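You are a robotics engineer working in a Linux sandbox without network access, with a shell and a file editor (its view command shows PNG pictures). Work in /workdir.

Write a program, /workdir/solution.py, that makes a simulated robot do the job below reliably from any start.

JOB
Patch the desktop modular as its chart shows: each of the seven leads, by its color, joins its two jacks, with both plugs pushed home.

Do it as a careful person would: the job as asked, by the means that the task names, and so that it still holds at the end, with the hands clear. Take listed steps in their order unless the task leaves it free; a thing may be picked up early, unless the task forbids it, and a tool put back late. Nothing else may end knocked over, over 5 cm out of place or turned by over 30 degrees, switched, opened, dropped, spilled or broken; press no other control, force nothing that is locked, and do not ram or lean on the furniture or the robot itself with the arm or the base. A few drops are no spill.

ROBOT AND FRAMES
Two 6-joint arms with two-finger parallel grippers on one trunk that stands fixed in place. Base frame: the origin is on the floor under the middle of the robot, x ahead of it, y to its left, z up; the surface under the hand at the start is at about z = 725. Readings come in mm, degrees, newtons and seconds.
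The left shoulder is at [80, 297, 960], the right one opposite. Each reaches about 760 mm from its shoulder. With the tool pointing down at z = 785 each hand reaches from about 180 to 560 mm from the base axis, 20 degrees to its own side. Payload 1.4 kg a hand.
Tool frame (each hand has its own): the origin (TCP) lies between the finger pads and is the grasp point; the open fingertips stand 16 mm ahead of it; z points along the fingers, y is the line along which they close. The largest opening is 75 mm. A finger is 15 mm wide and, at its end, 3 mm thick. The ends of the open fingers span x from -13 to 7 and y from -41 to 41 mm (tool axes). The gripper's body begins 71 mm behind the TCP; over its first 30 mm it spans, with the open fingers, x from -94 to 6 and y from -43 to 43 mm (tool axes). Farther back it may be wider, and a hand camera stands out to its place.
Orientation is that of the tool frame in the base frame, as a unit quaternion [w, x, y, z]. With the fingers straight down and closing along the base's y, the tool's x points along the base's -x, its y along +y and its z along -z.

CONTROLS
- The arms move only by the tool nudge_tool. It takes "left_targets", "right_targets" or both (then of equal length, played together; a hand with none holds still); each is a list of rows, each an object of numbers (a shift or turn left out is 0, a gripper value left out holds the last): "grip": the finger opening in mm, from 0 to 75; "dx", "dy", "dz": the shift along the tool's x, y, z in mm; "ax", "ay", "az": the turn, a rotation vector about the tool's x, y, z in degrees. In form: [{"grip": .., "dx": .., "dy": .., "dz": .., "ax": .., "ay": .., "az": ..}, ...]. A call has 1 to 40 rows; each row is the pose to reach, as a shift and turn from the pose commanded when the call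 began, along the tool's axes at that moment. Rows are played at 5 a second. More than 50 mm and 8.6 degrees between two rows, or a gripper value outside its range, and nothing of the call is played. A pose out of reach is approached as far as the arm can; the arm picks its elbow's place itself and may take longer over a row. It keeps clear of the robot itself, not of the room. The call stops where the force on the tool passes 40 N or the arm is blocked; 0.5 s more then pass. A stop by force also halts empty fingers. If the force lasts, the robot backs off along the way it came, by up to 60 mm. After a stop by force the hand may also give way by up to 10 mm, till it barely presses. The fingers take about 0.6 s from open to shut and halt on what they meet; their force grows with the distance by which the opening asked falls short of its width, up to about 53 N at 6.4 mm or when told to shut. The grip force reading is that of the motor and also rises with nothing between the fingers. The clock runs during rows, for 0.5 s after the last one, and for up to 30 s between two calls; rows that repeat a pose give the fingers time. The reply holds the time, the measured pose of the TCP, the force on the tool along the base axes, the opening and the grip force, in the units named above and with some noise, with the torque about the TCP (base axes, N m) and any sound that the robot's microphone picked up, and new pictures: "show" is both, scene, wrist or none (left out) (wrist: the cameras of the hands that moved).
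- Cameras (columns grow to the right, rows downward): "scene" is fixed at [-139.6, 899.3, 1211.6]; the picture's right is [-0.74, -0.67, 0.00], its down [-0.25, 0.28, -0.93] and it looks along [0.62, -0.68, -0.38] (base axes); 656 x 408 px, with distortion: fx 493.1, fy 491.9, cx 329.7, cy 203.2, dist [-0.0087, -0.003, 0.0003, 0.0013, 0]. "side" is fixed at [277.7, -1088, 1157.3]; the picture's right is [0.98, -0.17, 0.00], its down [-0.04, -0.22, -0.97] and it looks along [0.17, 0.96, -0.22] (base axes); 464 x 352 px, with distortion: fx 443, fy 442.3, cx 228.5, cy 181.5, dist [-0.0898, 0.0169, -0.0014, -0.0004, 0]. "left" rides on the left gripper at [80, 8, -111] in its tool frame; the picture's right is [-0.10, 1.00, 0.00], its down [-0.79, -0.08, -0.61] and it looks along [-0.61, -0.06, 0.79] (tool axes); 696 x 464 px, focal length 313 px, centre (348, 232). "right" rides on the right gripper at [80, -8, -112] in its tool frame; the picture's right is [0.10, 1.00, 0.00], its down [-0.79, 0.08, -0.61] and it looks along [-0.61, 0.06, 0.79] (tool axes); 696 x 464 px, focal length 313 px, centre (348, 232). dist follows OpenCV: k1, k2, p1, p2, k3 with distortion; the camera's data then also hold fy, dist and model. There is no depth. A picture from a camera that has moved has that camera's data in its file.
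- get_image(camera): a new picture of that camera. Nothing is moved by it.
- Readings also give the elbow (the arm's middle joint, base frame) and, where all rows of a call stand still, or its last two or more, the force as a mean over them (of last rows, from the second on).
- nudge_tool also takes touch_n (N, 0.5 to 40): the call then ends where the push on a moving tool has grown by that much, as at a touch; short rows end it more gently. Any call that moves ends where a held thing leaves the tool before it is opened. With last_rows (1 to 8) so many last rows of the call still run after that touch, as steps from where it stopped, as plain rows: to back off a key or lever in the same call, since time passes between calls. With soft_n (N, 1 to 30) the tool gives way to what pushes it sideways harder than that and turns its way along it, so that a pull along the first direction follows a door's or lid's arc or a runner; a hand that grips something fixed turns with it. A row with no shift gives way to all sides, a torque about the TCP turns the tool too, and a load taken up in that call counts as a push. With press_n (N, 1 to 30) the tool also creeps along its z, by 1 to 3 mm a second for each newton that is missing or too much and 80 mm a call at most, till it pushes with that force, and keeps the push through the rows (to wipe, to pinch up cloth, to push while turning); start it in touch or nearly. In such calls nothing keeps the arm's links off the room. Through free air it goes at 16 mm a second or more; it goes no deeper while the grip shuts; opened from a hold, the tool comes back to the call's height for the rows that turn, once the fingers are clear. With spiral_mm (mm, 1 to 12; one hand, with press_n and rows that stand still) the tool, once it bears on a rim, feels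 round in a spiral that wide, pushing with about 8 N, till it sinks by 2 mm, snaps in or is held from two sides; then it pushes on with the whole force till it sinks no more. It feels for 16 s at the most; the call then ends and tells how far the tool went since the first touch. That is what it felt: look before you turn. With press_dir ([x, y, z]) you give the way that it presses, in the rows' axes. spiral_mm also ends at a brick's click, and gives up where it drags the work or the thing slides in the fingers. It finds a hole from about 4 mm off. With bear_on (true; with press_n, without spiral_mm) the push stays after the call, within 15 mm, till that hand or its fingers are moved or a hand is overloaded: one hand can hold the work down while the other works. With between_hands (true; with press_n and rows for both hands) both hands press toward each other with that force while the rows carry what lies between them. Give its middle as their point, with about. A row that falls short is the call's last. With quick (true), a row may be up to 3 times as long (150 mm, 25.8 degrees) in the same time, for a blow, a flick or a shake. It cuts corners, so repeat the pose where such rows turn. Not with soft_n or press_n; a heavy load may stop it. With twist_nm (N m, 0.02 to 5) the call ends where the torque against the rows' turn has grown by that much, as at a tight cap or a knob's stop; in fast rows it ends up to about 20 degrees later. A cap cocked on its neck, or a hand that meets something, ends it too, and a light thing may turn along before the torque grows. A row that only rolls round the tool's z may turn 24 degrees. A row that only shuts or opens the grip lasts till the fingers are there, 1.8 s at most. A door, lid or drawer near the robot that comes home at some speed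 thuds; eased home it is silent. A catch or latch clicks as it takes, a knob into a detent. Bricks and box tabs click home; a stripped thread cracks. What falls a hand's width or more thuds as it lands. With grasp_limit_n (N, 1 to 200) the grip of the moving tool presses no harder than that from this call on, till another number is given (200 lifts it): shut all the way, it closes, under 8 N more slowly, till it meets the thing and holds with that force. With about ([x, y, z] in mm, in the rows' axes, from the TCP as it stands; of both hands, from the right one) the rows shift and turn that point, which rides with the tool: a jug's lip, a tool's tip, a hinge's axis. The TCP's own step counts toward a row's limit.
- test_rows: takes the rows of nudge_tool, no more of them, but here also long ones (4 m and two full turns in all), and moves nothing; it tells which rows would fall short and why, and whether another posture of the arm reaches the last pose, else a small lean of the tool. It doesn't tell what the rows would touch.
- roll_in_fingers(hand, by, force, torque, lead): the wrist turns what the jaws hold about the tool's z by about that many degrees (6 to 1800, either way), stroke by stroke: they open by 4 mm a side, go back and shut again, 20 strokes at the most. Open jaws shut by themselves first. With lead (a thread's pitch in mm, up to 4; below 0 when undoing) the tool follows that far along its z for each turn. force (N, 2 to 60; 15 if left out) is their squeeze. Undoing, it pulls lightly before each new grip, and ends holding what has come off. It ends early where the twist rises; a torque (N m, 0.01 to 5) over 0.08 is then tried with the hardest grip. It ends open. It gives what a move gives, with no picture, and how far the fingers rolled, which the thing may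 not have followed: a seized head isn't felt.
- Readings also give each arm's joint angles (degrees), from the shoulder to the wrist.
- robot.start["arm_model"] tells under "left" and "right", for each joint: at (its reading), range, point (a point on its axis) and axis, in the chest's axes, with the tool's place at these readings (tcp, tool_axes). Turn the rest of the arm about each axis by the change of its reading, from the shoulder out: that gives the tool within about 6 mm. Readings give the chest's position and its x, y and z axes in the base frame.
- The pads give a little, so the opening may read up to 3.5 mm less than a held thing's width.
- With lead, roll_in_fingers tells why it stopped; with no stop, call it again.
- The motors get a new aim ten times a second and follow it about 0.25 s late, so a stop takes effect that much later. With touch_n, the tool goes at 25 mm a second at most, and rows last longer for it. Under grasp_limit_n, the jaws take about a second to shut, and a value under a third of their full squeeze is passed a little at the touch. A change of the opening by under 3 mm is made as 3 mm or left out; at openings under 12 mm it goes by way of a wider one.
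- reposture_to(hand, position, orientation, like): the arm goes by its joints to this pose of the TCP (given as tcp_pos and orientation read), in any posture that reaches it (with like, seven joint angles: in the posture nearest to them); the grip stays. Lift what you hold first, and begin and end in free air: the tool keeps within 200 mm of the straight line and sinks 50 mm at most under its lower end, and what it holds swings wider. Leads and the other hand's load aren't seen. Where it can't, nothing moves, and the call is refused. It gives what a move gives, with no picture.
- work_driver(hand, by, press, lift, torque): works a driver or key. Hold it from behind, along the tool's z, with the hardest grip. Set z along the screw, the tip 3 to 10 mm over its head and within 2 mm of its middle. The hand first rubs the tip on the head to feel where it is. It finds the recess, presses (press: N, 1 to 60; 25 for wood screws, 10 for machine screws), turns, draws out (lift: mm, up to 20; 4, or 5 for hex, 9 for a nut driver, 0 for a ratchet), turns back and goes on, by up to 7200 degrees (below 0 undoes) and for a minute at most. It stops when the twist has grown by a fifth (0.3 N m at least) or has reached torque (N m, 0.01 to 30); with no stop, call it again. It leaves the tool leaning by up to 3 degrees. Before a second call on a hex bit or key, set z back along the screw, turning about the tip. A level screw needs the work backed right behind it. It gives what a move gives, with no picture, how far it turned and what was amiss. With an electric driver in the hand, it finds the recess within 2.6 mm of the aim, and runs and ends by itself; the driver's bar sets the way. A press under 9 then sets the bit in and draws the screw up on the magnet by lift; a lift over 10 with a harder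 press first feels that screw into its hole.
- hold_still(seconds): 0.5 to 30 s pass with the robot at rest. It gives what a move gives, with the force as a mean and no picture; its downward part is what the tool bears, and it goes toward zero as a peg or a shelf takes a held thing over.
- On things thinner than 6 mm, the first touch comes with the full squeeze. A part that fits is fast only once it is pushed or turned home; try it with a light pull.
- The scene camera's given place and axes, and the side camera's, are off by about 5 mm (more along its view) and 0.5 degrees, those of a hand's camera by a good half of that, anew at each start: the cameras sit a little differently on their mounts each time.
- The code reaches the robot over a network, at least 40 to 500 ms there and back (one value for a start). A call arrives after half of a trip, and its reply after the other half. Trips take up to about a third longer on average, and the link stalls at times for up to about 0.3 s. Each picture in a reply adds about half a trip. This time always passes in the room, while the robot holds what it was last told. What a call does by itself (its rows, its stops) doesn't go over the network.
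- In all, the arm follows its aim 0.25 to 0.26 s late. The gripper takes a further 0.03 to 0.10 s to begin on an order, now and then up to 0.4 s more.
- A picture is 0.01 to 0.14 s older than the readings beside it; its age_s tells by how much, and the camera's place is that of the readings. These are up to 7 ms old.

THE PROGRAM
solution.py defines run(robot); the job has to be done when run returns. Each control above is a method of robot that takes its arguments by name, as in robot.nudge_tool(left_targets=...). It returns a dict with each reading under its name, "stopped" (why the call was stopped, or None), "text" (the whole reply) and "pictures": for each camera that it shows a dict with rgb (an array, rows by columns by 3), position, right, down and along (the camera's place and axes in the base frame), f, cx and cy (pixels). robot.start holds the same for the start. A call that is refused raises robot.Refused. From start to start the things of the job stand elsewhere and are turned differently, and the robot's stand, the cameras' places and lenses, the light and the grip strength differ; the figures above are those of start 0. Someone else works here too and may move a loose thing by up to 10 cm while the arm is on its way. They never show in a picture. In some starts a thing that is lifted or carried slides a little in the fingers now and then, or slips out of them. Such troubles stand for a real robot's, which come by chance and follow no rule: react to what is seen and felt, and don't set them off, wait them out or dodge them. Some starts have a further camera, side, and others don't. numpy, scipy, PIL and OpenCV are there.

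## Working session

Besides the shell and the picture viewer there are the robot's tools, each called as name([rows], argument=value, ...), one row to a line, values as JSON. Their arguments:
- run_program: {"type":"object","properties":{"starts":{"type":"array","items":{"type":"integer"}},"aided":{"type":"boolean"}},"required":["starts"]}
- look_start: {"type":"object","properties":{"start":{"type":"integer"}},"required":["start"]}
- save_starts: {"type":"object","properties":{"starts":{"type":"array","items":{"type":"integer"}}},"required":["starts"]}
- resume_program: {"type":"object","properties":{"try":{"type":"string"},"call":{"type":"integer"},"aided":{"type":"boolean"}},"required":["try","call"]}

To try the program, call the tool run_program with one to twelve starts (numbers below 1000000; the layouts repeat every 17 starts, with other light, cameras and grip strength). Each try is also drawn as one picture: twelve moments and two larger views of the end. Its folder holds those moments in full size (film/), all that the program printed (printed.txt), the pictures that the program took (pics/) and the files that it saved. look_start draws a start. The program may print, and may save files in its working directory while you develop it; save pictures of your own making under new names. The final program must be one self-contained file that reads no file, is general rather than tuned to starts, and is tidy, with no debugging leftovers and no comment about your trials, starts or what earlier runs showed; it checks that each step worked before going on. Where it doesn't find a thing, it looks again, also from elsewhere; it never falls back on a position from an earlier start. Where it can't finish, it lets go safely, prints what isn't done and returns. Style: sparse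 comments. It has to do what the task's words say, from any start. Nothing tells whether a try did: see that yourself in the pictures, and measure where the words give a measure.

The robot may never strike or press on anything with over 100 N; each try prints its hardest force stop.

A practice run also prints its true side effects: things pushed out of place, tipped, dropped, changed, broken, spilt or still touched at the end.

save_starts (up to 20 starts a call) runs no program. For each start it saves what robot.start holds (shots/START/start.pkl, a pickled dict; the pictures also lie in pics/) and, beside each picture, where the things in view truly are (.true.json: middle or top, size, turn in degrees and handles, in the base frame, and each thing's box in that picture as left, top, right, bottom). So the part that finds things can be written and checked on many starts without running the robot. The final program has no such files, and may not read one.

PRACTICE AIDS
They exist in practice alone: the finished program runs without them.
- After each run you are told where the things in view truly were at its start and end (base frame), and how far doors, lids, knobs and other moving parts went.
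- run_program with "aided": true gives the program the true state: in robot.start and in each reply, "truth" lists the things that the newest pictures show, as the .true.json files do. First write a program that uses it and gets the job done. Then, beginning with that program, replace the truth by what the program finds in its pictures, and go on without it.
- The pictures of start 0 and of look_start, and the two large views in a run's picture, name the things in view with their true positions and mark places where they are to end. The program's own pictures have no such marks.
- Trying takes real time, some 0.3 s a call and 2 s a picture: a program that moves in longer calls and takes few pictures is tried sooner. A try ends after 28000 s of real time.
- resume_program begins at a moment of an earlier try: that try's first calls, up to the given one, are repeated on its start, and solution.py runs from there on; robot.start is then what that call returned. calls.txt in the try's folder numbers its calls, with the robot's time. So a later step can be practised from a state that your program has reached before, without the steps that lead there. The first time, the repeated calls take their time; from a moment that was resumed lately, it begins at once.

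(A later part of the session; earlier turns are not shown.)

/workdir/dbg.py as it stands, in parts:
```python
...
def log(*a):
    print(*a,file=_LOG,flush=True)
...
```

run_program(starts=[101,108,111,112,114,115,116,117])

```text
start 101: the program ran to its end; ended at 1283 s after 898 calls; force stops 1, the hardest at 46 N; side effects: none; picture: runs/015_start101/film.png
truly, at the start (base frame, mm): red synth lead middle [281.0, 467.0, 740.0]; red synth plug middle [405.0, 488.0, 744.0], turned -89.0 degrees; red synth plug middle [405.0, 450.0, 744.0], turned -89.0 degrees; orange synth lead middle [285.0, 245.0, 740.0]; orange synth plug middle [408.0, 265.0, 744.0], turned -89.0 degrees; orange synth plug middle [409.0, 229.0, 744.0], turned -89.0 degrees; yellow synth lead middle [268.0, -294.0, 740.0]; yellow synth plug middle [392.0, -273.0, 744.0], turned -89.0 degrees; yellow synth plug middle [392.0, -310.0, 744.0], turned -89.0 degrees; green synth lead middle [283.0, 319.0, 740.0]; green synth plug middle [407.0, 339.0, 744.0], turned -89.0 degrees; green synth plug middle [408.0, 303.0, 744.0], turned -89.0 degrees; blue synth lead middle [282.0, 393.0, 740.0]; blue synth plug middle [406.0, 414.0, 744.0], turned -89.0 degrees; blue synth plug middle [407.0, 376.0, 744.0], turned -89.0 degrees; purple synth lead middle [266.0, -146.0, 740.0]
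truly, at the end (base frame, mm): red synth lead middle [408.0, 215.0, 760.0]; red synth plug middle [509.0, 143.0, 759.0], turned -95.0 degrees; red synth plug middle [519.0, 256.0, 801.0], turned -95.0 degrees; orange synth lead middle [402.0, 127.0, 741.0]; orange synth plug middle [516.0, 238.0, 759.0], turned -95.0 degrees; orange synth plug middle [497.0, -1.0, 759.0], turned -95.0 degrees; yellow synth lead middle [401.0, 134.0, 771.0]; yellow synth plug middle [501.0, 47.0, 759.0], turned -95.0 degrees; yellow synth plug middle [515.0, 208.0, 801.0], turned -95.0 degrees; green synth lead middle [388.0, 144.0, 755.0]; green synth plug middle [510.0, 161.0, 801.0], turned -95.0 degrees; green synth plug middle [505.0, 95.0, 759.0], turned -95.0 degrees; blue synth lead middle [405.0, 47.0, 753.0]; blue synth plug middle [493.0, -49.0, 759.0], turned -95.0 degrees; blue synth plug middle [506.0, 113.0, 801.0], turned -95.0 degrees; purple synth lead middle [376.0, -24.0, 756.0]
14 14 {}

start 108: the program ran to its end; ended at 2083 s after 1302 calls; force stops 0; side effects: none; picture: runs/015_start108/film.png
truly, at the start (base frame, mm): red synth lead middle [329.0, 609.0, 740.0]; red synth plug middle [454.0, 622.0, 744.0], turned -92.0 degrees; red synth plug middle [452.0, 585.0, 744.0], turned -93.0 degrees; orange synth lead middle [319.0, 387.0, 740.0]; orange synth plug middle [444.0, 400.0, 744.0], turned -92.0 degrees; orange synth plug middle [442.0, 363.0, 744.0], turned -93.0 degrees; yellow synth lead middle [322.0, -142.0, 740.0]; yellow synth plug middle [447.0, -128.0, 744.0], turned -92.0 degrees; yellow synth plug middle [445.0, -165.0, 744.0], turned -92.0 degrees; green synth lead middle [322.0, 461.0, 740.0]; green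 synth plug middle [447.0, 474.0, 744.0], turned -92.0 degrees; green synth plug middle [446.0, 437.0, 744.0], turned -93.0 degrees; blue synth lead middle [326.0, 535.0, 740.0]; blue synth plug middle [450.0, 548.0, 744.0], turned -92.0 degrees; blue synth plug middle [449.0, 511.0, 744.0], turned -93.0 degrees; purple synth lead middle [328.0, 6.0, 740.0]
truly, at the end (base frame, mm): red synth lead middle [426.0, 364.0, 761.0]; red synth plug middle [538.0, 313.0, 759.0], turned -86.0 degrees; red synth plug middle [528.0, 427.0, 801.0], turned -85.0 degrees; orange synth lead middle [435.0, 281.0, 741.0]; orange synth plug middle [530.0, 409.0, 759.0], turned -85.0 degrees; orange synth plug middle [550.0, 170.0, 759.0], turned -86.0 degrees; yellow synth lead middle [432.0, 286.0, 771.0]; yellow synth plug middle [546.0, 218.0, 759.0], turned -86.0 degrees; yellow synth plug middle [533.0, 379.0, 801.0], turned -86.0 degrees; green synth lead middle [419.0, 296.0, 755.0]; green synth plug middle [537.0, 331.0, 801.0], turned -85.0 degrees; green synth plug middle [541.0, 266.0, 759.0], turned -85.0 degrees; blue synth lead middle [452.0, 203.0, 753.0]; blue synth plug middle [553.0, 122.0, 759.0], turned -86.0 degrees; blue synth plug middle [541.0, 283.0, 801.0], turned -85.0 degrees; purple synth lead middle [434.0, 128.0, 755.0]
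14 14 {}

start 111: the program ran to its end; ended at 1340 s after 830 calls; force stops 0; side effects: none; picture: runs/015_start111/film.png
truly, at the start (base frame, mm): red synth lead middle [284.0, 530.0, 740.0]; red synth plug middle [408.0, 550.0, 744.0], turned -89.0 degrees; red synth plug middle [408.0, 513.0, 744.0], turned -89.0 degrees; orange synth lead middle [288.0, 308.0, 740.0]; orange synth plug middle [412.0, 328.0, 744.0], turned -89.0 degrees; orange synth plug middle [413.0, 291.0, 744.0], turned -89.0 degrees; yellow synth lead middle [279.0, -253.0, 740.0]; yellow synth plug middle [403.0, -232.0, 744.0], turned -89.0 degrees; yellow synth plug middle [404.0, -269.0, 744.0], turned -89.0 degrees; green synth lead middle [287.0, 382.0, 740.0]; green synth plug middle [411.0, 402.0, 744.0], turned -89.0 degrees; green synth plug middle [411.0, 365.0, 744.0], turned -89.0 degrees; blue synth lead middle [286.0, 455.0, 740.0]; blue synth plug middle [409.0, 476.0, 744.0], turned -89.0 degrees; blue synth plug middle [410.0, 439.0, 744.0], turned -89.0 degrees; purple synth lead middle [276.0, -105.0, 740.0]
truly, at the end (base frame, mm): red synth lead middle [393.0, 258.0, 759.0]; red synth plug middle [496.0, 193.0, 759.0], turned -93.0 degrees; red synth plug middle [501.0, 306.0, 801.0], turned -92.0 degrees; orange synth lead middle [409.0, 174.0, 746.0]; orange synth plug middle [489.0, 49.0, 759.0], turned -93.0 degrees; orange synth plug middle [499.0, 288.0, 759.0], turned -92.0 degrees; yellow synth lead middle [227.0, -2.0, 732.0]; yellow synth plug middle [324.0, 125.0, 732.0], turned -54.0 degrees; yellow synth plug middle [320.0, -138.0, 744.0], turned -145.0 degrees; green synth lead middle [376.0, 186.0, 755.0];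 green synth plug middle [497.0, 211.0, 801.0], turned -93.0 degrees; green synth plug middle [493.0, 145.0, 759.0], turned -93.0 degrees; blue synth lead middle [394.0, 92.0, 756.0]; blue synth plug middle [487.0, 1.0, 759.0], turned -93.0 degrees; blue synth plug middle [494.0, 163.0, 801.0], turned -92.0 degrees; purple synth lead middle [369.0, 22.0, 756.0]
crash

start 112: the program ran to its end; ended at 2676 s after 1863 calls; force stops 3, the hardest at 47 N; side effects: none; picture: runs/015_start112/film.png
truly, at the start (base frame, mm): red synth lead middle [270.0, 611.0, 740.0]; red synth plug middle [393.0, 634.0, 744.0], turned -88.0 degrees; red synth plug middle [394.0, 597.0, 744.0], turned -88.0 degrees; orange synth lead middle [277.0, 389.0, 740.0]; orange synth plug middle [400.0, 412.0, 744.0], turned -88.0 degrees; orange synth plug middle [401.0, 375.0, 744.0], turned -88.0 degrees; yellow synth lead middle [279.0, -133.0, 740.0]; yellow synth plug middle [404.0, -115.0, 744.0], turned -90.0 degrees; yellow synth plug middle [403.0, -152.0, 744.0], turned -90.0 degrees; green synth lead middle [274.0, 463.0, 740.0]; green synth plug middle [398.0, 486.0, 744.0], turned -88.0 degrees; green synth plug middle [399.0, 449.0, 744.0], turned -88.0 degrees; blue synth lead middle [272.0, 537.0, 740.0]; blue synth plug middle [395.0, 560.0, 744.0], turned -88.0 degrees; blue synth plug middle [397.0, 523.0, 744.0], turned -88.0 degrees; purple synth lead middle [281.0, 15.0, 740.0]
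truly, at the end (base frame, mm): red synth lead middle [380.0, 332.0, 757.0]; red synth plug middle [484.0, 266.0, 759.0], turned -92.0 degrees; red synth plug middle [487.0, 380.0, 801.0], turned -92.0 degrees; orange synth lead middle [398.0, 246.0, 746.0]; orange synth plug middle [479.0, 122.0, 759.0], turned -92.0 degrees; orange synth plug middle [487.0, 362.0, 759.0], turned -91.0 degrees; yellow synth lead middle [371.0, 252.0, 771.0]; yellow synth plug middle [480.0, 170.0, 759.0], turned -92.0 degrees; yellow synth plug middle [486.0, 332.0, 801.0], turned -92.0 degrees; green synth lead middle [369.0, 269.0, 751.0]; green synth plug middle [484.0, 284.0, 801.0], turned -92.0 degrees; green synth plug middle [482.0, 218.0, 759.0], turned -92.0 degrees; blue synth lead middle [385.0, 166.0, 753.0]; blue synth plug middle [477.0, 74.0, 759.0], turned -92.0 degrees; blue synth plug middle [483.0, 236.0, 801.0], turned -92.0 degrees; purple synth lead middle [359.0, 95.0, 756.0]
14 14 {'white': 4, 'yellow': 4}

start 114: the program ran to its end; ended at 1697 s after 1167 calls; force stops 5, the hardest at 47 N; side effects: none; picture: runs/015_start114/film.png
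truly, at the start (base frame, mm): red synth lead middle [285.0, 570.0, 740.0]; red synth plug middle [409.0, 589.0, 744.0], turned -90.0 degrees; red synth plug middle [409.0, 551.0, 744.0], turned -90.0 degrees; orange synth lead middle [284.0, 348.0, 740.0]; orange synth plug middle [408.0, 366.0, 744.0], turned -90.0 degrees; orange synth plug middle [408.0, 330.0, 744.0], turned -90.0 degrees; yellow synth lead middle [276.0, -204.0, 740.0]; yellow synth plug middle [399.0, -182.0, 744.0], turned -88.0 degrees; yellow synth plug middle [400.0, -219.0, 744.0], turned -88.0 degrees; green synth lead middle [284.0, 422.0, 740.0]; green synth plug middle [408.0, 440.0, 744.0], turned -90.0 degrees; green synth plug middle [408.0, 404.0, 744.0], turned -90.0 degrees; blue synth lead middle [285.0, 496.0, 740.0]; blue synth plug middle [409.0, 515.0, 744.0], turned -90.0 degrees; blue synth plug middle [409.0, 477.0, 744.0], turned -90.0 degrees; purple synth lead middle [271.0, -57.0, 740.0]
truly, at the end (base frame, mm): red synth lead middle [370.0, 313.0, 760.0]; red synth plug middle [478.0, 258.0, 759.0], turned -89.0 degrees; red synth plug middle [475.0, 371.0, 801.0], turned -88.0 degrees; orange synth lead middle [373.0, 231.0, 741.0]; orange synth plug middle [475.0, 353.0, 759.0], turned -88.0 degrees; orange synth plug middle [482.0, 114.0, 759.0], turned -89.0 degrees; yellow synth lead middle [371.0, 236.0, 772.0]; yellow synth plug middle [481.0, 162.0, 759.0], turned -89.0 degrees; yellow synth plug middle [476.0, 323.0, 801.0], turned -88.0 degrees; green synth lead middle [358.0, 246.0, 755.0]; green synth plug middle [477.0, 276.0, 801.0], turned -88.0 degrees; green synth plug middle [479.0, 210.0, 759.0], turned -88.0 degrees; blue synth lead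 middle [385.0, 151.0, 753.0]; blue synth plug middle [483.0, 66.0, 759.0], turned -89.0 degrees; blue synth plug middle [478.0, 227.0, 801.0], turned -88.0 degrees; purple synth lead middle [364.0, 77.0, 755.0]
14 14 {'white': 1}

start 115: the program ran to its end; ended at 2045 s after 1294 calls; force stops 2, the hardest at 47 N; side effects: none; picture: runs/015_start115/film.png
truly, at the start (base frame, mm): red synth lead middle [288.0, 571.0, 740.0]; red synth plug middle [412.0, 589.0, 744.0], turned -90.0 degrees; red synth plug middle [412.0, 552.0, 744.0], turned -90.0 degrees; orange synth lead middle [288.0, 349.0, 740.0]; orange synth plug middle [412.0, 367.0, 744.0], turned -90.0 degrees; orange synth plug middle [412.0, 330.0, 744.0], turned -90.0 degrees; yellow synth lead middle [280.0, -192.0, 740.0]; yellow synth plug middle [404.0, -170.0, 744.0], turned -88.0 degrees; yellow synth plug middle [405.0, -206.0, 744.0], turned -88.0 degrees; green synth lead middle [288.0, 423.0, 740.0]; green synth plug middle [412.0, 441.0, 744.0], turned -90.0 degrees; green synth plug middle [412.0, 404.0, 744.0], turned -90.0 degrees; blue synth lead middle [288.0, 497.0, 740.0]; blue synth plug middle [412.0, 515.0, 744.0], turned -90.0 degrees; blue synth plug middle [412.0, 478.0, 744.0], turned -90.0 degrees; purple synth lead middle [275.0, -44.0, 740.0]
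truly, at the end (base frame, mm): red synth lead middle [368.0, 290.0, 756.0]; red synth plug middle [479.0, 237.0, 759.0], turned -85.0 degrees; red synth plug middle [469.0, 351.0, 801.0], turned -84.0 degrees; orange synth lead middle [376.0, 203.0, 741.0]; orange synth plug middle [470.0, 333.0, 759.0], turned -84.0 degrees; orange synth plug middle [492.0, 94.0, 759.0], turned -85.0 degrees; yellow synth lead middle [373.0, 209.0, 772.0]; yellow synth plug middle [488.0, 142.0, 759.0], turned -85.0 degrees; yellow synth plug middle [472.0, 303.0, 801.0], turned -85.0 degrees; green synth lead middle [361.0, 220.0, 755.0]; green synth plug middle [477.0, 255.0, 801.0], turned -85.0 degrees; green synth plug middle [483.0, 189.0, 759.0], turned -85.0 degrees; blue synth lead middle [393.0, 126.0, 754.0]; blue synth plug middle [497.0, 46.0, 759.0], turned -85.0 degrees; blue synth plug middle [482.0, 207.0, 801.0], turned -85.0 degrees; purple synth lead middle [377.0, 50.0, 756.0]
14 14 {'blue': 1, 'white': 1}

start 116: the program ran to its end; ended at 2029 s after 1333 calls; force stops 5, the hardest at 47 N; side effects: none; picture: runs/015_start116/film.png
truly, at the start (base frame, mm): red synth lead middle [285.0, 570.0, 740.0]; red synth plug middle [409.0, 581.0, 744.0], turned -94.0 degrees; red synth plug middle [407.0, 544.0, 744.0], turned -94.0 degrees; orange synth lead middle [271.0, 349.0, 740.0]; orange synth plug middle [395.0, 359.0, 744.0], turned -94.0 degrees; orange synth plug middle [393.0, 322.0, 744.0], turned -94.0 degrees; yellow synth lead middle [283.0, -183.0, 740.0]; yellow synth plug middle [407.0, -167.0, 744.0], turned -91.0 degrees; yellow synth plug middle [406.0, -204.0, 744.0], turned -91.0 degrees; green synth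 lead middle [275.0, 422.0, 740.0]; green synth plug middle [400.0, 433.0, 744.0], turned -94.0 degrees; green synth plug middle [398.0, 396.0, 744.0], turned -94.0 degrees; blue synth lead middle [280.0, 496.0, 740.0]; blue synth plug middle [405.0, 507.0, 744.0], turned -94.0 degrees; blue synth plug middle [402.0, 470.0, 744.0], turned -94.0 degrees; purple synth lead middle [286.0, -35.0, 740.0]
truly, at the end (base frame, mm): red synth lead middle [381.0, 288.0, 757.0]; red synth plug middle [487.0, 225.0, 759.0], turned -90.0 degrees; red synth plug middle [487.0, 339.0, 801.0], turned -90.0 degrees; orange synth lead middle [402.0, 202.0, 745.0]; orange synth plug middle [486.0, 81.0, 759.0], turned -91.0 degrees; orange synth plug middle [487.0, 321.0, 759.0], turned -90.0 degrees; yellow synth lead middle [376.0, 206.0, 771.0]; yellow synth plug middle [486.0, 129.0, 759.0], turned -90.0 degrees; yellow synth plug middle [485.0, 291.0, 801.0], turned -90.0 degrees; green synth lead middle [367.0, 218.0, 755.0]; green synth plug middle [487.0, 243.0, 801.0], turned -90.0 degrees; green synth plug middle [486.0, 177.0, 759.0], turned -90.0 degrees; blue synth lead middle [391.0, 122.0, 753.0]; blue synth plug middle [486.0, 33.0, 759.0], turned -91.0 degrees; blue synth plug middle [487.0, 195.0, 801.0], turned -90.0 degrees; purple synth lead middle [371.0, 45.0, 750.0]
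14 14 {'purple': 1, 'yellow': 1}

start 117: the program ran to its end; ended at 1709 s after 1083 calls; force stops 21, the hardest at 54 N; side effects: none; picture: runs/015_start117/film.png
truly, at the start (base frame, mm): red synth lead middle [338.0, 571.0, 740.0]; red synth plug middle [462.0, 589.0, 744.0], turned -90.0 degrees; red synth plug middle [462.0, 552.0, 744.0], turned -90.0 degrees; orange synth lead middle [338.0, 349.0, 740.0]; orange synth plug middle [462.0, 367.0, 744.0], turned -90.0 degrees; orange synth plug middle [462.0, 331.0, 744.0], turned -90.0 degrees; yellow synth lead middle [338.0, -194.0, 740.0]; yellow synth plug middle [462.0, -176.0, 744.0], turned -90.0 degrees; yellow synth plug middle [462.0, -212.0, 744.0], turned -90.0 degrees; green synth lead middle [338.0, 423.0, 740.0]; green synth plug middle [462.0, 441.0, 744.0], turned -90.0 degrees; green synth plug middle [462.0, 405.0, 744.0], turned -90.0 degrees; blue synth lead middle [338.0, 497.0, 740.0]; blue synth plug middle [462.0, 516.0, 744.0], turned -90.0 degrees; blue synth plug middle [462.0, 478.0, 744.0], turned -90.0 degrees; purple synth lead middle [338.0, -46.0, 740.0]
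truly, at the end (base frame, mm): red synth lead middle [421.0, 290.0, 756.0]; red synth plug middle [524.0, 225.0, 759.0], turned -92.0 degrees; red synth plug middle [528.0, 339.0, 801.0], turned -92.0 degrees; orange synth lead middle [438.0, 205.0, 746.0]; orange synth plug middle [518.0, 81.0, 759.0], turned -92.0 degrees; orange synth plug middle [527.0, 321.0, 759.0], turned -92.0 degrees; yellow synth lead middle [413.0, 209.0, 768.0]; yellow synth plug middle [521.0, 129.0, 759.0], turned -92.0 degrees; yellow synth plug middle [526.0, 291.0, 801.0], turned -92.0 degrees; green synth lead middle [406.0, 229.0, 756.0]; green synth plug middle [525.0, 243.0, 801.0], turned -92.0 degrees; green synth plug middle [522.0, 177.0, 759.0], turned -92.0 degrees; blue synth lead middle [426.0, 125.0, 752.0]; blue synth plug middle [517.0, 33.0, 759.0], turned -92.0 degrees; blue synth plug middle [523.0, 195.0, 801.0], turned -92.0 degrees; purple synth lead middle [410.0, 54.0, 757.0]
the left arm was stopped: stopped in row 11 (left hand): the held thing left the tool; the commanded pose is now the measured one
14 13 {'purple': 1, 'orange': 8}
```

```bash
cd /workdir; cat > sm.py <<'E'
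import sys,re,glob
# compact per-plug summary of a run's logs; -a shows the uneventful plugs too
ALL='-a' in sys.argv
def vec(s): return [float(x) for x in s.split()]
def out(line):
    plain=re.fullmatch(r'.*: h\d+ w12\.\d( x)? in p c[\d.]+ g1?\d\.\d R S\d+ g-?[01]\.\d',line)
    if line and (ALL or not plain): print(line[:700])
    return bool(plain)
for f in sorted(glob.glob(f'/workdir/runs/{sys.argv[1]}*/log.txt')):
    print('==',f.split('/')[-2]); line=''; rev=False; n=0
    L=open(f).read().split('\n')
    for i,l in enumerate(L):
        w=l.split()
        if not w: continue
        if l.startswith('PATCH'):
            n+=out(line)
            m=re.search(r'\[ *(\S+) +(\S+) +(\S+?) *\] (\S+) \[(.*)\] roll (\S+)',l)
            line=f'{w[1]} {w[2]} j{w[3]} {w[4][0]} ({float(m[1]):.0f},{float(m[2]):.0f},{float(m[3]):.0f} {m[4]}°)'+(f' r{m[6]}' if m[6]!='0' else '')+':'
        elif l.startswith(' hover'): line+=f' h{w[1]}'
        elif l.startswith('  closed'): line+=f' w{w[1]}'
        elif l.startswith('  search'): line+=' srch'
        elif l.startswith('  ENTER'): line+=' in' if w[1]=='True' else ' x'
        elif l.startswith('  CAUGHT'): line+=' c%.0f'%vec(re.findall(r'\[(.*?)\]',l)[1])[0]
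        elif l.startswith('  HOME'): line+=' S'+w[3][:-2] if w[1]=='True' else ' p'
        elif l.startswith('  regrasp'): line+=' R' if 9<float(w[1])<16 else f' R!{w[1]}'
        elif l.startswith(' GAP'):
            j=i
            while j<len(L) and L[j].startswith((' GAP','  local','   short')): j+=1
            if j<len(L) and L[j].startswith('REVIEW') and sum(x.startswith('  local') for x in L[i:j])<4: continue
            g=-float(re.search(r'\[ *(\S+)',l)[1]); q={x[0]:float(x[1:]) for x in w[-7:-1]}
            line+=f' g{g:.1f}' if q['b']>.5 and q['f']+q['r']+q['c']>1.6 else f' g?{w[1]}'
        elif l.startswith('  local') and w[1]=='False': line+=' NOPANEL'
        elif l.startswith(' place'): line+=' RELAY'
        elif l.startswith('   short'): line+=' short%.0f'%float(w[2])
        elif l.startswith('TROUBLE') or l.startswith('GAVE'): line+=' !! '+l.strip()[8:70]
        elif l.startswith('   !!') and 'stopped' in l: line+=' STOP('+('force' if 'force on' in l else 'blocked' if 'blocked' in l else 'left' if 'left the tool' in l else l[l.index('stopped'):][:90])+')'
        elif l.startswith('   !!') and 'snap' not in l: line+=' '+l[l.rindex('['):].strip()
        elif l.startswith('REVIEW'):
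            n+=out(line); d=eval(l[7:]); line='REVIEW '+str({k:v for k,v in d.items() if not v or max(v)>1.5})+f' of {len(d)}'
        elif l.startswith(('Trace','  File')) or 'Error' in l: print(l.strip()[:150])
    n+=out(line); print(n,'plain')
E
python3 sm.py 015
```

```text
== 015_start101
245 red j0 l (-132,390,-39 1°): h35 w12.5 in p c17 g13.2 R p g5.2 R S10 g0.7
1161 yellow j1 l (-99,-314,-38 -77°): h119 w12.5 in p c17 g13.2 R STOP(force) p g8.8 R S10 g0.2
REVIEW {2: [1.3, 1.6]} of 14
12 plain
== 015_start108
88 orange j14 l (-97,145,-33 -2°): h18 w12.5 srch in p srch c18 g12.0 R S12 g0.8
304 red j0 l (-70,365,-35 -3°): h32 w12.5 x x in p c18 g12.6 R S12 g1.7
440 red j11 l (-63,404,-35 39°): h43 w12.5 x srch x x x srch in p c17 g15.4 R S17 g0.8
650 green j12 l (-86,219,-39 -3°): h58 w12.2 x x in p c18 g13.5 R S12 g1.4
788 green j2 l (-78,257,-38 51°): h69 w12.5 x x x in p c18 g12.8 R S20 g0.5
972 blue j3 l (-77,292,-39 -3°): h82 w12.5 x x x x x x in p c17 g13.5 R S17 g0.5
1224 blue j15 l (-74,331,-35 64°): h101 w12.2 srch srch x srch in p c19 g13.2 R S12 g0.5
1615 white j6 l (-123,-273,-36 -1°): h128 w12.5 in p srch c19 g11.8 R S10 g0.8
1724 white j17 r (-128,-314,-35 -55°): h135 w12.5 NOPANEL in p c16 g13.6 R S12 g0.5
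REVIEW {0: [1.8]} of 14
5 plain
== 015_start111
398 red j11 l (-112,446,-36 53°): h44 w12.2 in p c15 g13.0 R p g10.5 R S17 g0.7
738 blue j3 l (-102,330,-39 0°): h68 w12.5 srch in p c18 g13.2 R S10 g0.5
922 purple j5 r (-84,-193,-39 1°): h82 w12.2 srch srch in p c18 g12.5 R S12 g-0.2
1092 white j6 r (-81,-268,-37 1°): h96 w12.2 srch srch in p srch c15 g15.4 R S10 g0.3
1180 white j17 r (-76,-307,-39 -51°): h103 w12.5 NOPANEL in p NOPANEL c18 g11.6 R S12 g0.1
1273 yellow j13 r (-75,-342,-39 1°) r-12: RELAY h112 w12.2
1311 yellow j13 l (-172,15,-47 37°) r-12: !! the yellow plug is not where it was seen
Traceback (most recent call last):
File "solution.py", line 1472, in run
File "solution.py", line 1423, in work
File "solution.py", line 1344, in patch
File "solution.py", line 963, in find_plugs
File "solution.py", line 951, in look_for
File "solution.py", line 925, in look_down
File "solution.py", line 700, in travel
File "solution.py", line 694, in move
File "solution.py", line 1462, in play
File "solution.py", line 669, in play
1325 yellow j13 l (-173,14,-45 37°) r-12: !! the yellow plug is not where it was seen
7 plain
== 015_start112
178 orange j14 l (-88,231,-38 -2°): h29 w12.5 x x in p c19 g13.0 R S12 g0.7
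298 red j0 l (-101,416,-38 -2°): h40 w12.3 in p c10 p c15 g13.8 R S25 g1.0
412 red j11 l (-102,458,-32 53°): h48 w12.3 srch in p c16 g14.5 R S22 g0.8
509 green j12 l (-89,268,-42 0°): h55 w12.3 srch in p c19 g13.0 R S10 g0.7
584 green j2 l (-96,307,-34 57°): h62 w12.5 in p c8 p c14 g13.5 R p g10.1 R S12 g0.7
732 blue j3 l (-96,343,-39 0°): h71 w12.3 in p c17 g14.3 R STOP(force) p g11.5 R S17 g1.7
863 blue j15 l (-105,377,-33 70°): h79 w12.5 srch in p c18 g13.6 R S10 g0.6
1026 purple j16 l (-69,-191,-32 -30°): h93 w12.5 srch srch in p srch c18 g13.2 R S12 g0.7
1188 white j17 r (-67,-264,-43 -45°): h107 h108 h109 h110 !! the white plug is not where it was seen
1236 white j17 r (-92,-244,-42 134°): RELAY h114 h115 w12.5 ['heard: thud']
1281 white j17 l (-127,-279,-43 -64°): !! the white plug is not where it was seen
1300 white j17 l (-129,-281,-28 -64°): h119 STOP(force) w12.5 srch srch x srch in p srch c28 srch in p c21 srch in p c22 in p c21 in p srch c19 srch in p c24 !! the white plug did not go into its jack
1481 white j17 l (-129,-282,-26 -64°): h136 w12.5 srch srch x srch srch x srch srch x srch srch in p srch c10 srch in p srch c19 srch in p srch c20 srch in p c20 !! the white plug did not go into its jack
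1793 yellow j1 l (-71,-336,-39 -62°): h161 w12.5 srch in p c13 g?165 g?166 g?167 g?168 !! the yellow plug has come out of its jack
1875 yellow j1 l (-43,138,-44 24°): h171 w12.5 srch x x x x x x x !! the yellow plug did not go into its jack
2064 yellow j1 l (-35,150,-45 21°): h188 w12.5 srch srch in p c15 g23.4 R p g?193 g?194 g?195 g?196 !! the yellow plug has come out of its jack
2160 yellow j1 l (-38,154,-44 30°): h198 w12.3 srch srch x srch srch in p srch c11 p srch c17 srch x srch srch x srch srch x srch srch x srch srch x srch !! the yellow plug did not go into its jack
2450 white j17 l (-101,-268,-30 -55°): h223 w12.5 srch srch x x in p c18 g12.3 R S12 g2.3 R p g0.9
REVIEW {3: [1.7, 2.0]} of 14 g1.9 R STOP(force) p g1.3
REVIEW {} of 14
5 plain
== 015_start114
151 orange j9 l (-67,203,-38 53°): h26 w12.5 in p c16 g12.5 R p g7.2 R S12 g0.9
498 green j2 l (-66,275,-37 52°): h55 w12.5 in p c17 g12.6 R STOP(force) p g9.6 R S12 g0.3
840 purple j16 l (-91,-248,-38 -46°): h84 w12.5 srch x srch srch in p c18 g12.2 R S10 g0.9
947 white j6 r (-98,-278,-35 5°): h93 w12.5 srch srch in p srch c15 srch x srch in p srch c35 srch in p srch c24 in p srch c19 in p srch c21 in p srch c25 !! the white plug did not go into its jack
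1147 white j6 r (-83,-291,-38 -31°): h118 STOP(force) w12.2 srch srch x srch srch x srch srch in p srch c7 p srch c15 g?127 g10.8 R S10 g?129
1393 yellow j13 l (-97,-354,-38 4°) r-12: h138 w12.2 in p c17 g14.1 R STOP(force) p g12.5 R S10 g0.6
1509 yellow j1 l (-114,-320,-42 -71°): h146 w12.5 x in p c17 g13.1 R STOP(force) p g9.8 R S10 g2.0 R STOP(force) p g0.3
REVIEW {3: [1.2, 1.9]} of 14
8 plain
== 015_start115
89 orange j14 l (-59,187,-35 -2°): h19 w12.2 in p c17 g12.8 R S12 g1.9 R p g0.9
222 orange j9 l (-58,230,-32 62°): h27 w12.6 in p c15 g14.5 R p g12.7 R p g9.9 R S15 g1.0
398 red j0 l (-38,410,-33 -2°): h36 w12.2 in p c17 g13.4 R STOP(force) p g10.1 R S12 g0.7
917 blue j15 l (-48,369,-30 69°): h74 w12.2 srch !! the blue plug has turned in the fingers
972 blue j15 l (-44,362,-35 79°): h77 w12.6 x x x in p c17 g12.3 R S17 g0.6
1146 purple j5 l (-106,-165,-37 0°): h90 w12.2 srch srch x srch srch x srch x srch srch in p srch c15 g12.4 R S15 g0.4
1398 white j6 r (-107,-239,-37 0°): h110 w12.2 srch srch in p srch c15 srch x srch srch x srch srch x srch srch x srch srch x srch srch x srch !! the white plug did not go into its jack
1612 white j6 r (-91,-242,-37 -25°): h127 w12.6 srch srch in p srch c18 g?131 g12.8 R S10 g?133 g0.5
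1781 yellow j13 l (-116,-313,-36 0°) r-12: h143 w12.2 srch srch in p srch c20 g14.0 R S20 g0.9
1894 yellow j1 l (-124,-321,-36 -71°): h150 w11.9 in p c17 g12.2 R STOP(force) p g10.3 R S15 g1.3
REVIEW {} of 14
6 plain
== 015_start116
353 red j11 l (-83,448,-36 48°): h41 w12.6 in p c15 g14.5 R STOP(force) p g11.2 R STOP(force) S25 g1.0
566 green j2 l (-88,299,-37 56°): h56 w12.2 in p c7 p c8 p c10 in p c16 g13.4 R STOP(force) p g11.9 R STOP(force) p g10.3 R S15 g1.2
873 blue j15 l (-92,370,-34 69°): h76 w12.6 srch in p srch c16 g13.2 R S12 g0.3
1039 purple j16 l (-74,-196,-43 -31°): h90 w12.2 srch srch x srch srch x srch srch x srch srch x srch srch x srch srch x srch srch x srch !! the purple plug did not go into its jack
1266 purple j16 l (-65,-199,-47 -40°): h107 w12.6 srch srch in p srch c18 g14.0 R S12 g0.6
1364 white j6 r (-81,-232,-35 -3°): h114 w12.2 srch srch in p srch c16 g13.0 R S10 g0.7
1442 white j17 r (-76,-274,-38 -45°): h121 w12.6 NOPANEL x in p c17 g12.2 R S7 g1.1
1536 yellow j13 l (-81,-307,-35 -3°) r-12: h130 w12.2 srch srch in p srch c11 p c13 g?135 g?136 g?137 g?138 R p g?139 g?140 g?141 g?142 R p g?143 g?144 g?145 g?146 !! the yellow plug has come out of its jack
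1741 yellow j13 l (-35,-7,-48 10°) r-12: h149 w12.6 srch srch in p c18 g13.9 R STOP(force) p g11.7 R S10 g1.0
1870 yellow j1 l (-86,-325,-37 -69°): h157 w12.6 in p c16 g13.9 R p g10.2 R S12 g1.7
REVIEW {1: [1.7]} of 14
6 plain
== 015_start117
770 purple j5 l (-54,-169,-43 2°): h79 h80 w12.2 in p c17 g13.3 R S10 g0.7
856 purple j16 l (-71,-167,-34 -57°): h87 w12.5 srch srch in p srch c17 in p c15 !! the purple plug has turned in the fingers STOP(left)
948 purple j16 l (-23,-152,-34 0°): h94 w12.5 srch in p c17 g12.3 R S12 g0.4
1036 white j6 r (-64,-238,-35 2°): h101 w12.2 in p srch c20 g13.8 R S10 g0.9
1195 yellow j13 l (-62,-314,-34 2°) r-12: h115 w12.5 srch x in p srch c13 g12.8 R S10 g0.6
REVIEW {14: [2.1, 2.2]} of 14 g2.5 STOP(force) !! the left arm was stopped: stopped in row 13 (left hand): the f g2.3 STOP(force) R!0.0 g2.4 STOP(force) R!0.0 g2.3 STOP(force) R!0.0 g2.4 STOP(force) R!0.0 g2.4 !! a orange plug does not go home g2.3 STOP(force) !! the left arm was stopped: stopped in row 13 (left hand): the f g2.3 STOP(force) R!0.0 g2.3 STOP(force) R!0.0 g2.4 STOP(force) R!0.0 g2.4 STOP(force) !! the left arm was stopped: stopped in row 14 (left hand): the f g2.5 STOP(force) !! the left arm was stopped: stopped in row 13 (left hand): the f g2.4 STOP(force) R!0.0 g2.4 STOP(force) !! the left arm was stopped: stopped in row 13 (left hand): the f g2.4 STOP(force) R!0.0 g2.4 STOP
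REVIEW {} of 13
10 plain
```

```bash
cd /workdir && wc -l src/*.py && cat mk.sh && cat e12.py && cat dbg.py && cat src/00_base.py src/05_kin.py
```

```text
  130 src/00_base.py
   45 src/05_kin.py
  125 src/10_panel.py
   39 src/12_colour.py
   46 src/14_chart.py
  194 src/15_plug.py
  213 src/20_arm.py
  166 src/30_job.py
  462 src/40_patch.py
 1420 total
#!/bin/bash
# usage: mk.sh [experiment.py]
cd /workdir
python3 - "$@" <<'P'
import sys,glob
parts=[open(f).read().strip('\n') for f in sorted(glob.glob('src/*.py'))]
if len(sys.argv)>1: parts+=[open('dbg.py').read(),open(sys.argv[1]).read()]
s='\n\n\n'.join(parts)+'\n'
if len(sys.argv)==1: s=''.join(l for l in s.splitlines(True) if not l.rstrip().endswith('#D'))
compile(s,'solution.py','exec')
open('solution.py','w').write(s)
P
def run(robot):
    J=Patcher(robot)
    try:
        try: J.work()
        except Trouble as t: log('GAVE UP',t)
        J.park(J.active)
        print(len(J.seated),len(J.home),dict(J.setbacks))
    except Exception: log(traceback.format_exc()); print('crash')
import pickle,time,traceback
np.set_printoptions(precision=2,suppress=True,linewidth=220)
_LOG=open('log.txt','a')
def log(*a):
    print(*a,file=_LOG,flush=True)
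VIEWS=[]
_look=Arm.look
def look(self):
    v=_look(self); v.n=len(VIEWS)
    VIEWS.append(dict(rgb=np.round(v.rgb/self.gains).astype(np.uint8),gains=self.gains,side=self.side,q=v.q,read=(v.read.R,v.read.t),pose=(v.pose.R,v.pose.t),tool=(self.pose.R,self.pose.t),width=self.width,f=v.f))
    pickle.dump(VIEWS[-1],open('view%03d.pkl'%v.n,'wb')); VIEWS[-1]=None
    return v
Arm.look=look
import os
START=int(os.getcwd().split('start')[-1].split('_')[0]) if 'start' in os.getcwd() else -1
_note=Arm.note
def note(self,reply):
    _note(self,reply)
    extra=[l for l in reply.get('text','').split('\n') if l and not l.startswith(('left','right','chest','clock','stops so','truth'))]
    if extra and reply.get('clock',0)>0: log('   !!',reply.get('clock'),self.side,self.reading.t,self.force,extra)
Arm.note=note
def Q(q): return ' '.join(f'{k[0]}{x:.1f}' for k,x in q.items())
_play=Arm.play
_J=open('joints.txt','a')
def play(self,aims,grip=None,**k):
    import sys
    q0,a0=self.q,(self.q*np.nan if self.aim is None else self.aim)
    r=_play(self,aims,grip,**k)
    print(sys._getframe(1).f_code.co_name,self.side,len(VIEWS),*np.round(np.r_[q0,a0,aims[-1],self.q]/DEG,3),file=_J,flush=True)
    return r
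Arm.play=play
"""Patch a desktop modular synthesizer as its chart shows.

The hand cameras guide everything: the jack panel is the reference that corrects the arms'
readings, the chart gives the connections, and each plug is found by its colour and outline.
Units are mm, radians and N unless a name says otherwise.
"""
import copy
from collections import Counter, namedtuple
from itertools import product

import cv2
import numpy as np
from scipy import ndimage
from scipy.optimize import least_squares, linear_sum_assignment
from scipy.spatial.transform import Rotation

X, Y, Z = np.eye(3)
DEG = np.pi / 180
TABLE_Z = 725.0
MAT_Z = 737.0


def unit(v):
    return v / np.linalg.norm(v, axis=-1, keepdims=True)


def turn(rotvec):
    return cv2.Rodrigues(np.asarray(rotvec, float))[0]


def rotvec(matrix):
    return Rotation.from_matrix(matrix).as_rotvec()


def wrap(angle):
    return (angle + np.pi) % (2 * np.pi) - np.pi


def heading(yaw):
    return np.array([np.cos(yaw), np.sin(yaw), 0.0])


class Pose:
    """A rigid transform."""

    def __init__(self, R=np.eye(3), t=(0, 0, 0)):
        self.R, self.t = np.array(R, float), np.array(t, float)

    def __matmul__(self, other):
        return Pose(self.R @ other.R, self(other.t))

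    def __call__(self, points):
        return np.asarray(points, float) @ self.R.T + self.t

    def inv(self):
        return Pose(self.R.T, -self.R.T @ self.t)

    def shifted(self, offset):
        return Pose(self.R, self.t + offset)

    def error_to(self, other):
        return np.r_[other.t - self.t, rotvec(other.R @ self.R.T)]

    def moved(self, twist):
        return Pose(turn(twist[3:]) @ self.R, self.t + twist[:3])


class View:
    """A hand camera's picture with the best known pose of that camera."""

    def __init__(self, picture, gains=1.0):
        self.rgb = np.ascontiguousarray(picture["rgb"] * gains, np.float32)
        self.smooth = cv2.GaussianBlur(self.rgb, (0, 0), 0.7)
        self.gray = self.rgb.mean(axis=2)
        self.f = float(picture["f"])
        self.centre = np.array([picture["cx"], picture["cy"]], float) - 0.5
        axes = np.array([picture[k] for k in ("right", "down", "along")], float).T
        self.read = Pose(Rotation.from_matrix(axes).as_matrix(), picture["position"])
        self.pose = self.read

    def from_pose(self, pose):
        """The same picture, with its camera's pose given in another frame."""
        view = copy.copy(self)
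        view.pose = pose
        return view

    def project(self, points, pose=None):
        pose = pose or self.pose
        local = (np.asarray(points) - pose.t) @ pose.R
        return self.f * local[..., :2] / np.maximum(local[..., 2:], 1.0) + self.centre

    def rays(self, pixels, pose=None):
        flat = (np.asarray(pixels, float) - self.centre) / self.f
        return unit(np.concatenate([flat, np.ones_like(flat[..., :1])], -1)) @ (pose or self.pose).R.T

    def on_level(self, pixels, z):
        rays = self.rays(pixels)
        return self.pose.t + rays * (z - self.pose.t[2]) / np.minimum(rays[..., 2:], -1e-3)

    def sees(self, pixels, margin=2):
        size = np.array(self.gray.shape[::-1])
        return np.all((pixels >= margin) & (pixels <= size - 1 - margin), axis=-1)


def sample(image, pixels, border=cv2.BORDER_REPLICATE):
    grid = np.clip(np.asarray(pixels, np.float32), -1e4, 1e4)
    if grid.ndim == 2:
        return cv2.remap(image, grid[None], None, cv2.INTER_LINEAR, borderMode=border)[0]
    return cv2.remap(image, grid, None, cv2.INTER_LINEAR, borderMode=border)


def fit_camera(view, guess, points, pixels, prior=(30.0, 5 * DEG), scale=0.5):
    """The camera pose near guess that puts the points on their pixels, and each point's miss."""
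    weights = np.repeat([0.3 / prior[0], 0.3 / prior[1]], 3)
    pose = guess
    for step in range(12):
        local = (points - pose.t) @ pose.R
        miss = pixels - view.project(points, pose)
        trust = 1 / np.sqrt(1 + (miss ** 2).sum(1) / (scale + 30 * 0.4 ** step) ** 2)
        lens = np.zeros((len(points), 2, 3))
        lens[:, 0, 0] = lens[:, 1, 1] = view.f / local[:, 2]
        lens[:, :, 2] = -view.f * local[:, :2] / local[:, 2:] ** 2
        shift = -lens @ pose.R.T
        spin = np.cross((points - pose.t)[:, None], shift)
        rows = (np.concatenate([shift, spin], 2) * trust[:, None, None]).reshape(-1, 6)
        wanted = np.r_[(miss * trust[:, None]).ravel(), weights * pose.error_to(guess)]
        pose = pose.moved(np.linalg.lstsq(np.vstack([rows, np.diag(weights)]), wanted, rcond=None)[0])
    return pose, np.linalg.norm(pixels - view.project(points, pose), axis=1)


class Chain:
    """Kinematics of one arm."""

    JOINTS = [0, 1, 3, 4, 5, 6]
    STRAIGHTEST_ELBOW = 20 * DEG

    def __init__(self, model, chest):
        self.zero = np.array(model["at"])[self.JOINTS] * DEG
        self.limits = np.array(model["range"])[self.JOINTS] * DEG
        self.limits[2, 0] = self.STRAIGHTEST_ELBOW
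        self.points = chest(np.array(model["point"])[self.JOINTS])
        self.axes = unit(np.array(model["axis"])[self.JOINTS]) @ chest.R.T
        self.tool = chest @ Pose(Rotation.from_matrix(np.array(model["tool_axes"]).T).as_matrix(), model["tcp"])

    def forward(self, q):
        """The tool's pose and its Jacobian."""
        link, points, axes = Pose(), [], []
        for point, axis, angle in zip(self.points, self.axes, q - self.zero):
            points.append(link(point))
            axes.append(link.R @ axis)
            R = turn(axis * angle)
            link = link @ Pose(R, point - R @ point)
        tool = link @ self.tool
        return tool, np.hstack([np.cross(axes, tool.t - points), axes]).T

    def inverse(self, goal, q):
        """Joint angles nearest to the goal, and the miss that remains."""
        weight = np.repeat([1.0, 200.0], 3)
        for _ in range(40):
            tool, jacobian = self.forward(q)
            miss, jacobian = tool.error_to(goal) * weight, jacobian * weight[:, None]
            if np.linalg.norm(miss) < 0.005:
                break
            for _ in range(3):
                step = np.linalg.solve(jacobian.T @ jacobian + 25 * np.eye(6), jacobian.T @ miss)
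                barred = (q <= self.limits[:, 0]) & (step < 0) | (q >= self.limits[:, 1]) & (step > 0)
                if not barred.any():
                    break
                jacobian = jacobian * ~barred
            if np.abs(step).max() < 1e-6:
                break
            q = np.clip(q + step * min(1, 0.3 / np.abs(step).max()), *self.limits.T)
        return q, np.linalg.norm(miss)
```

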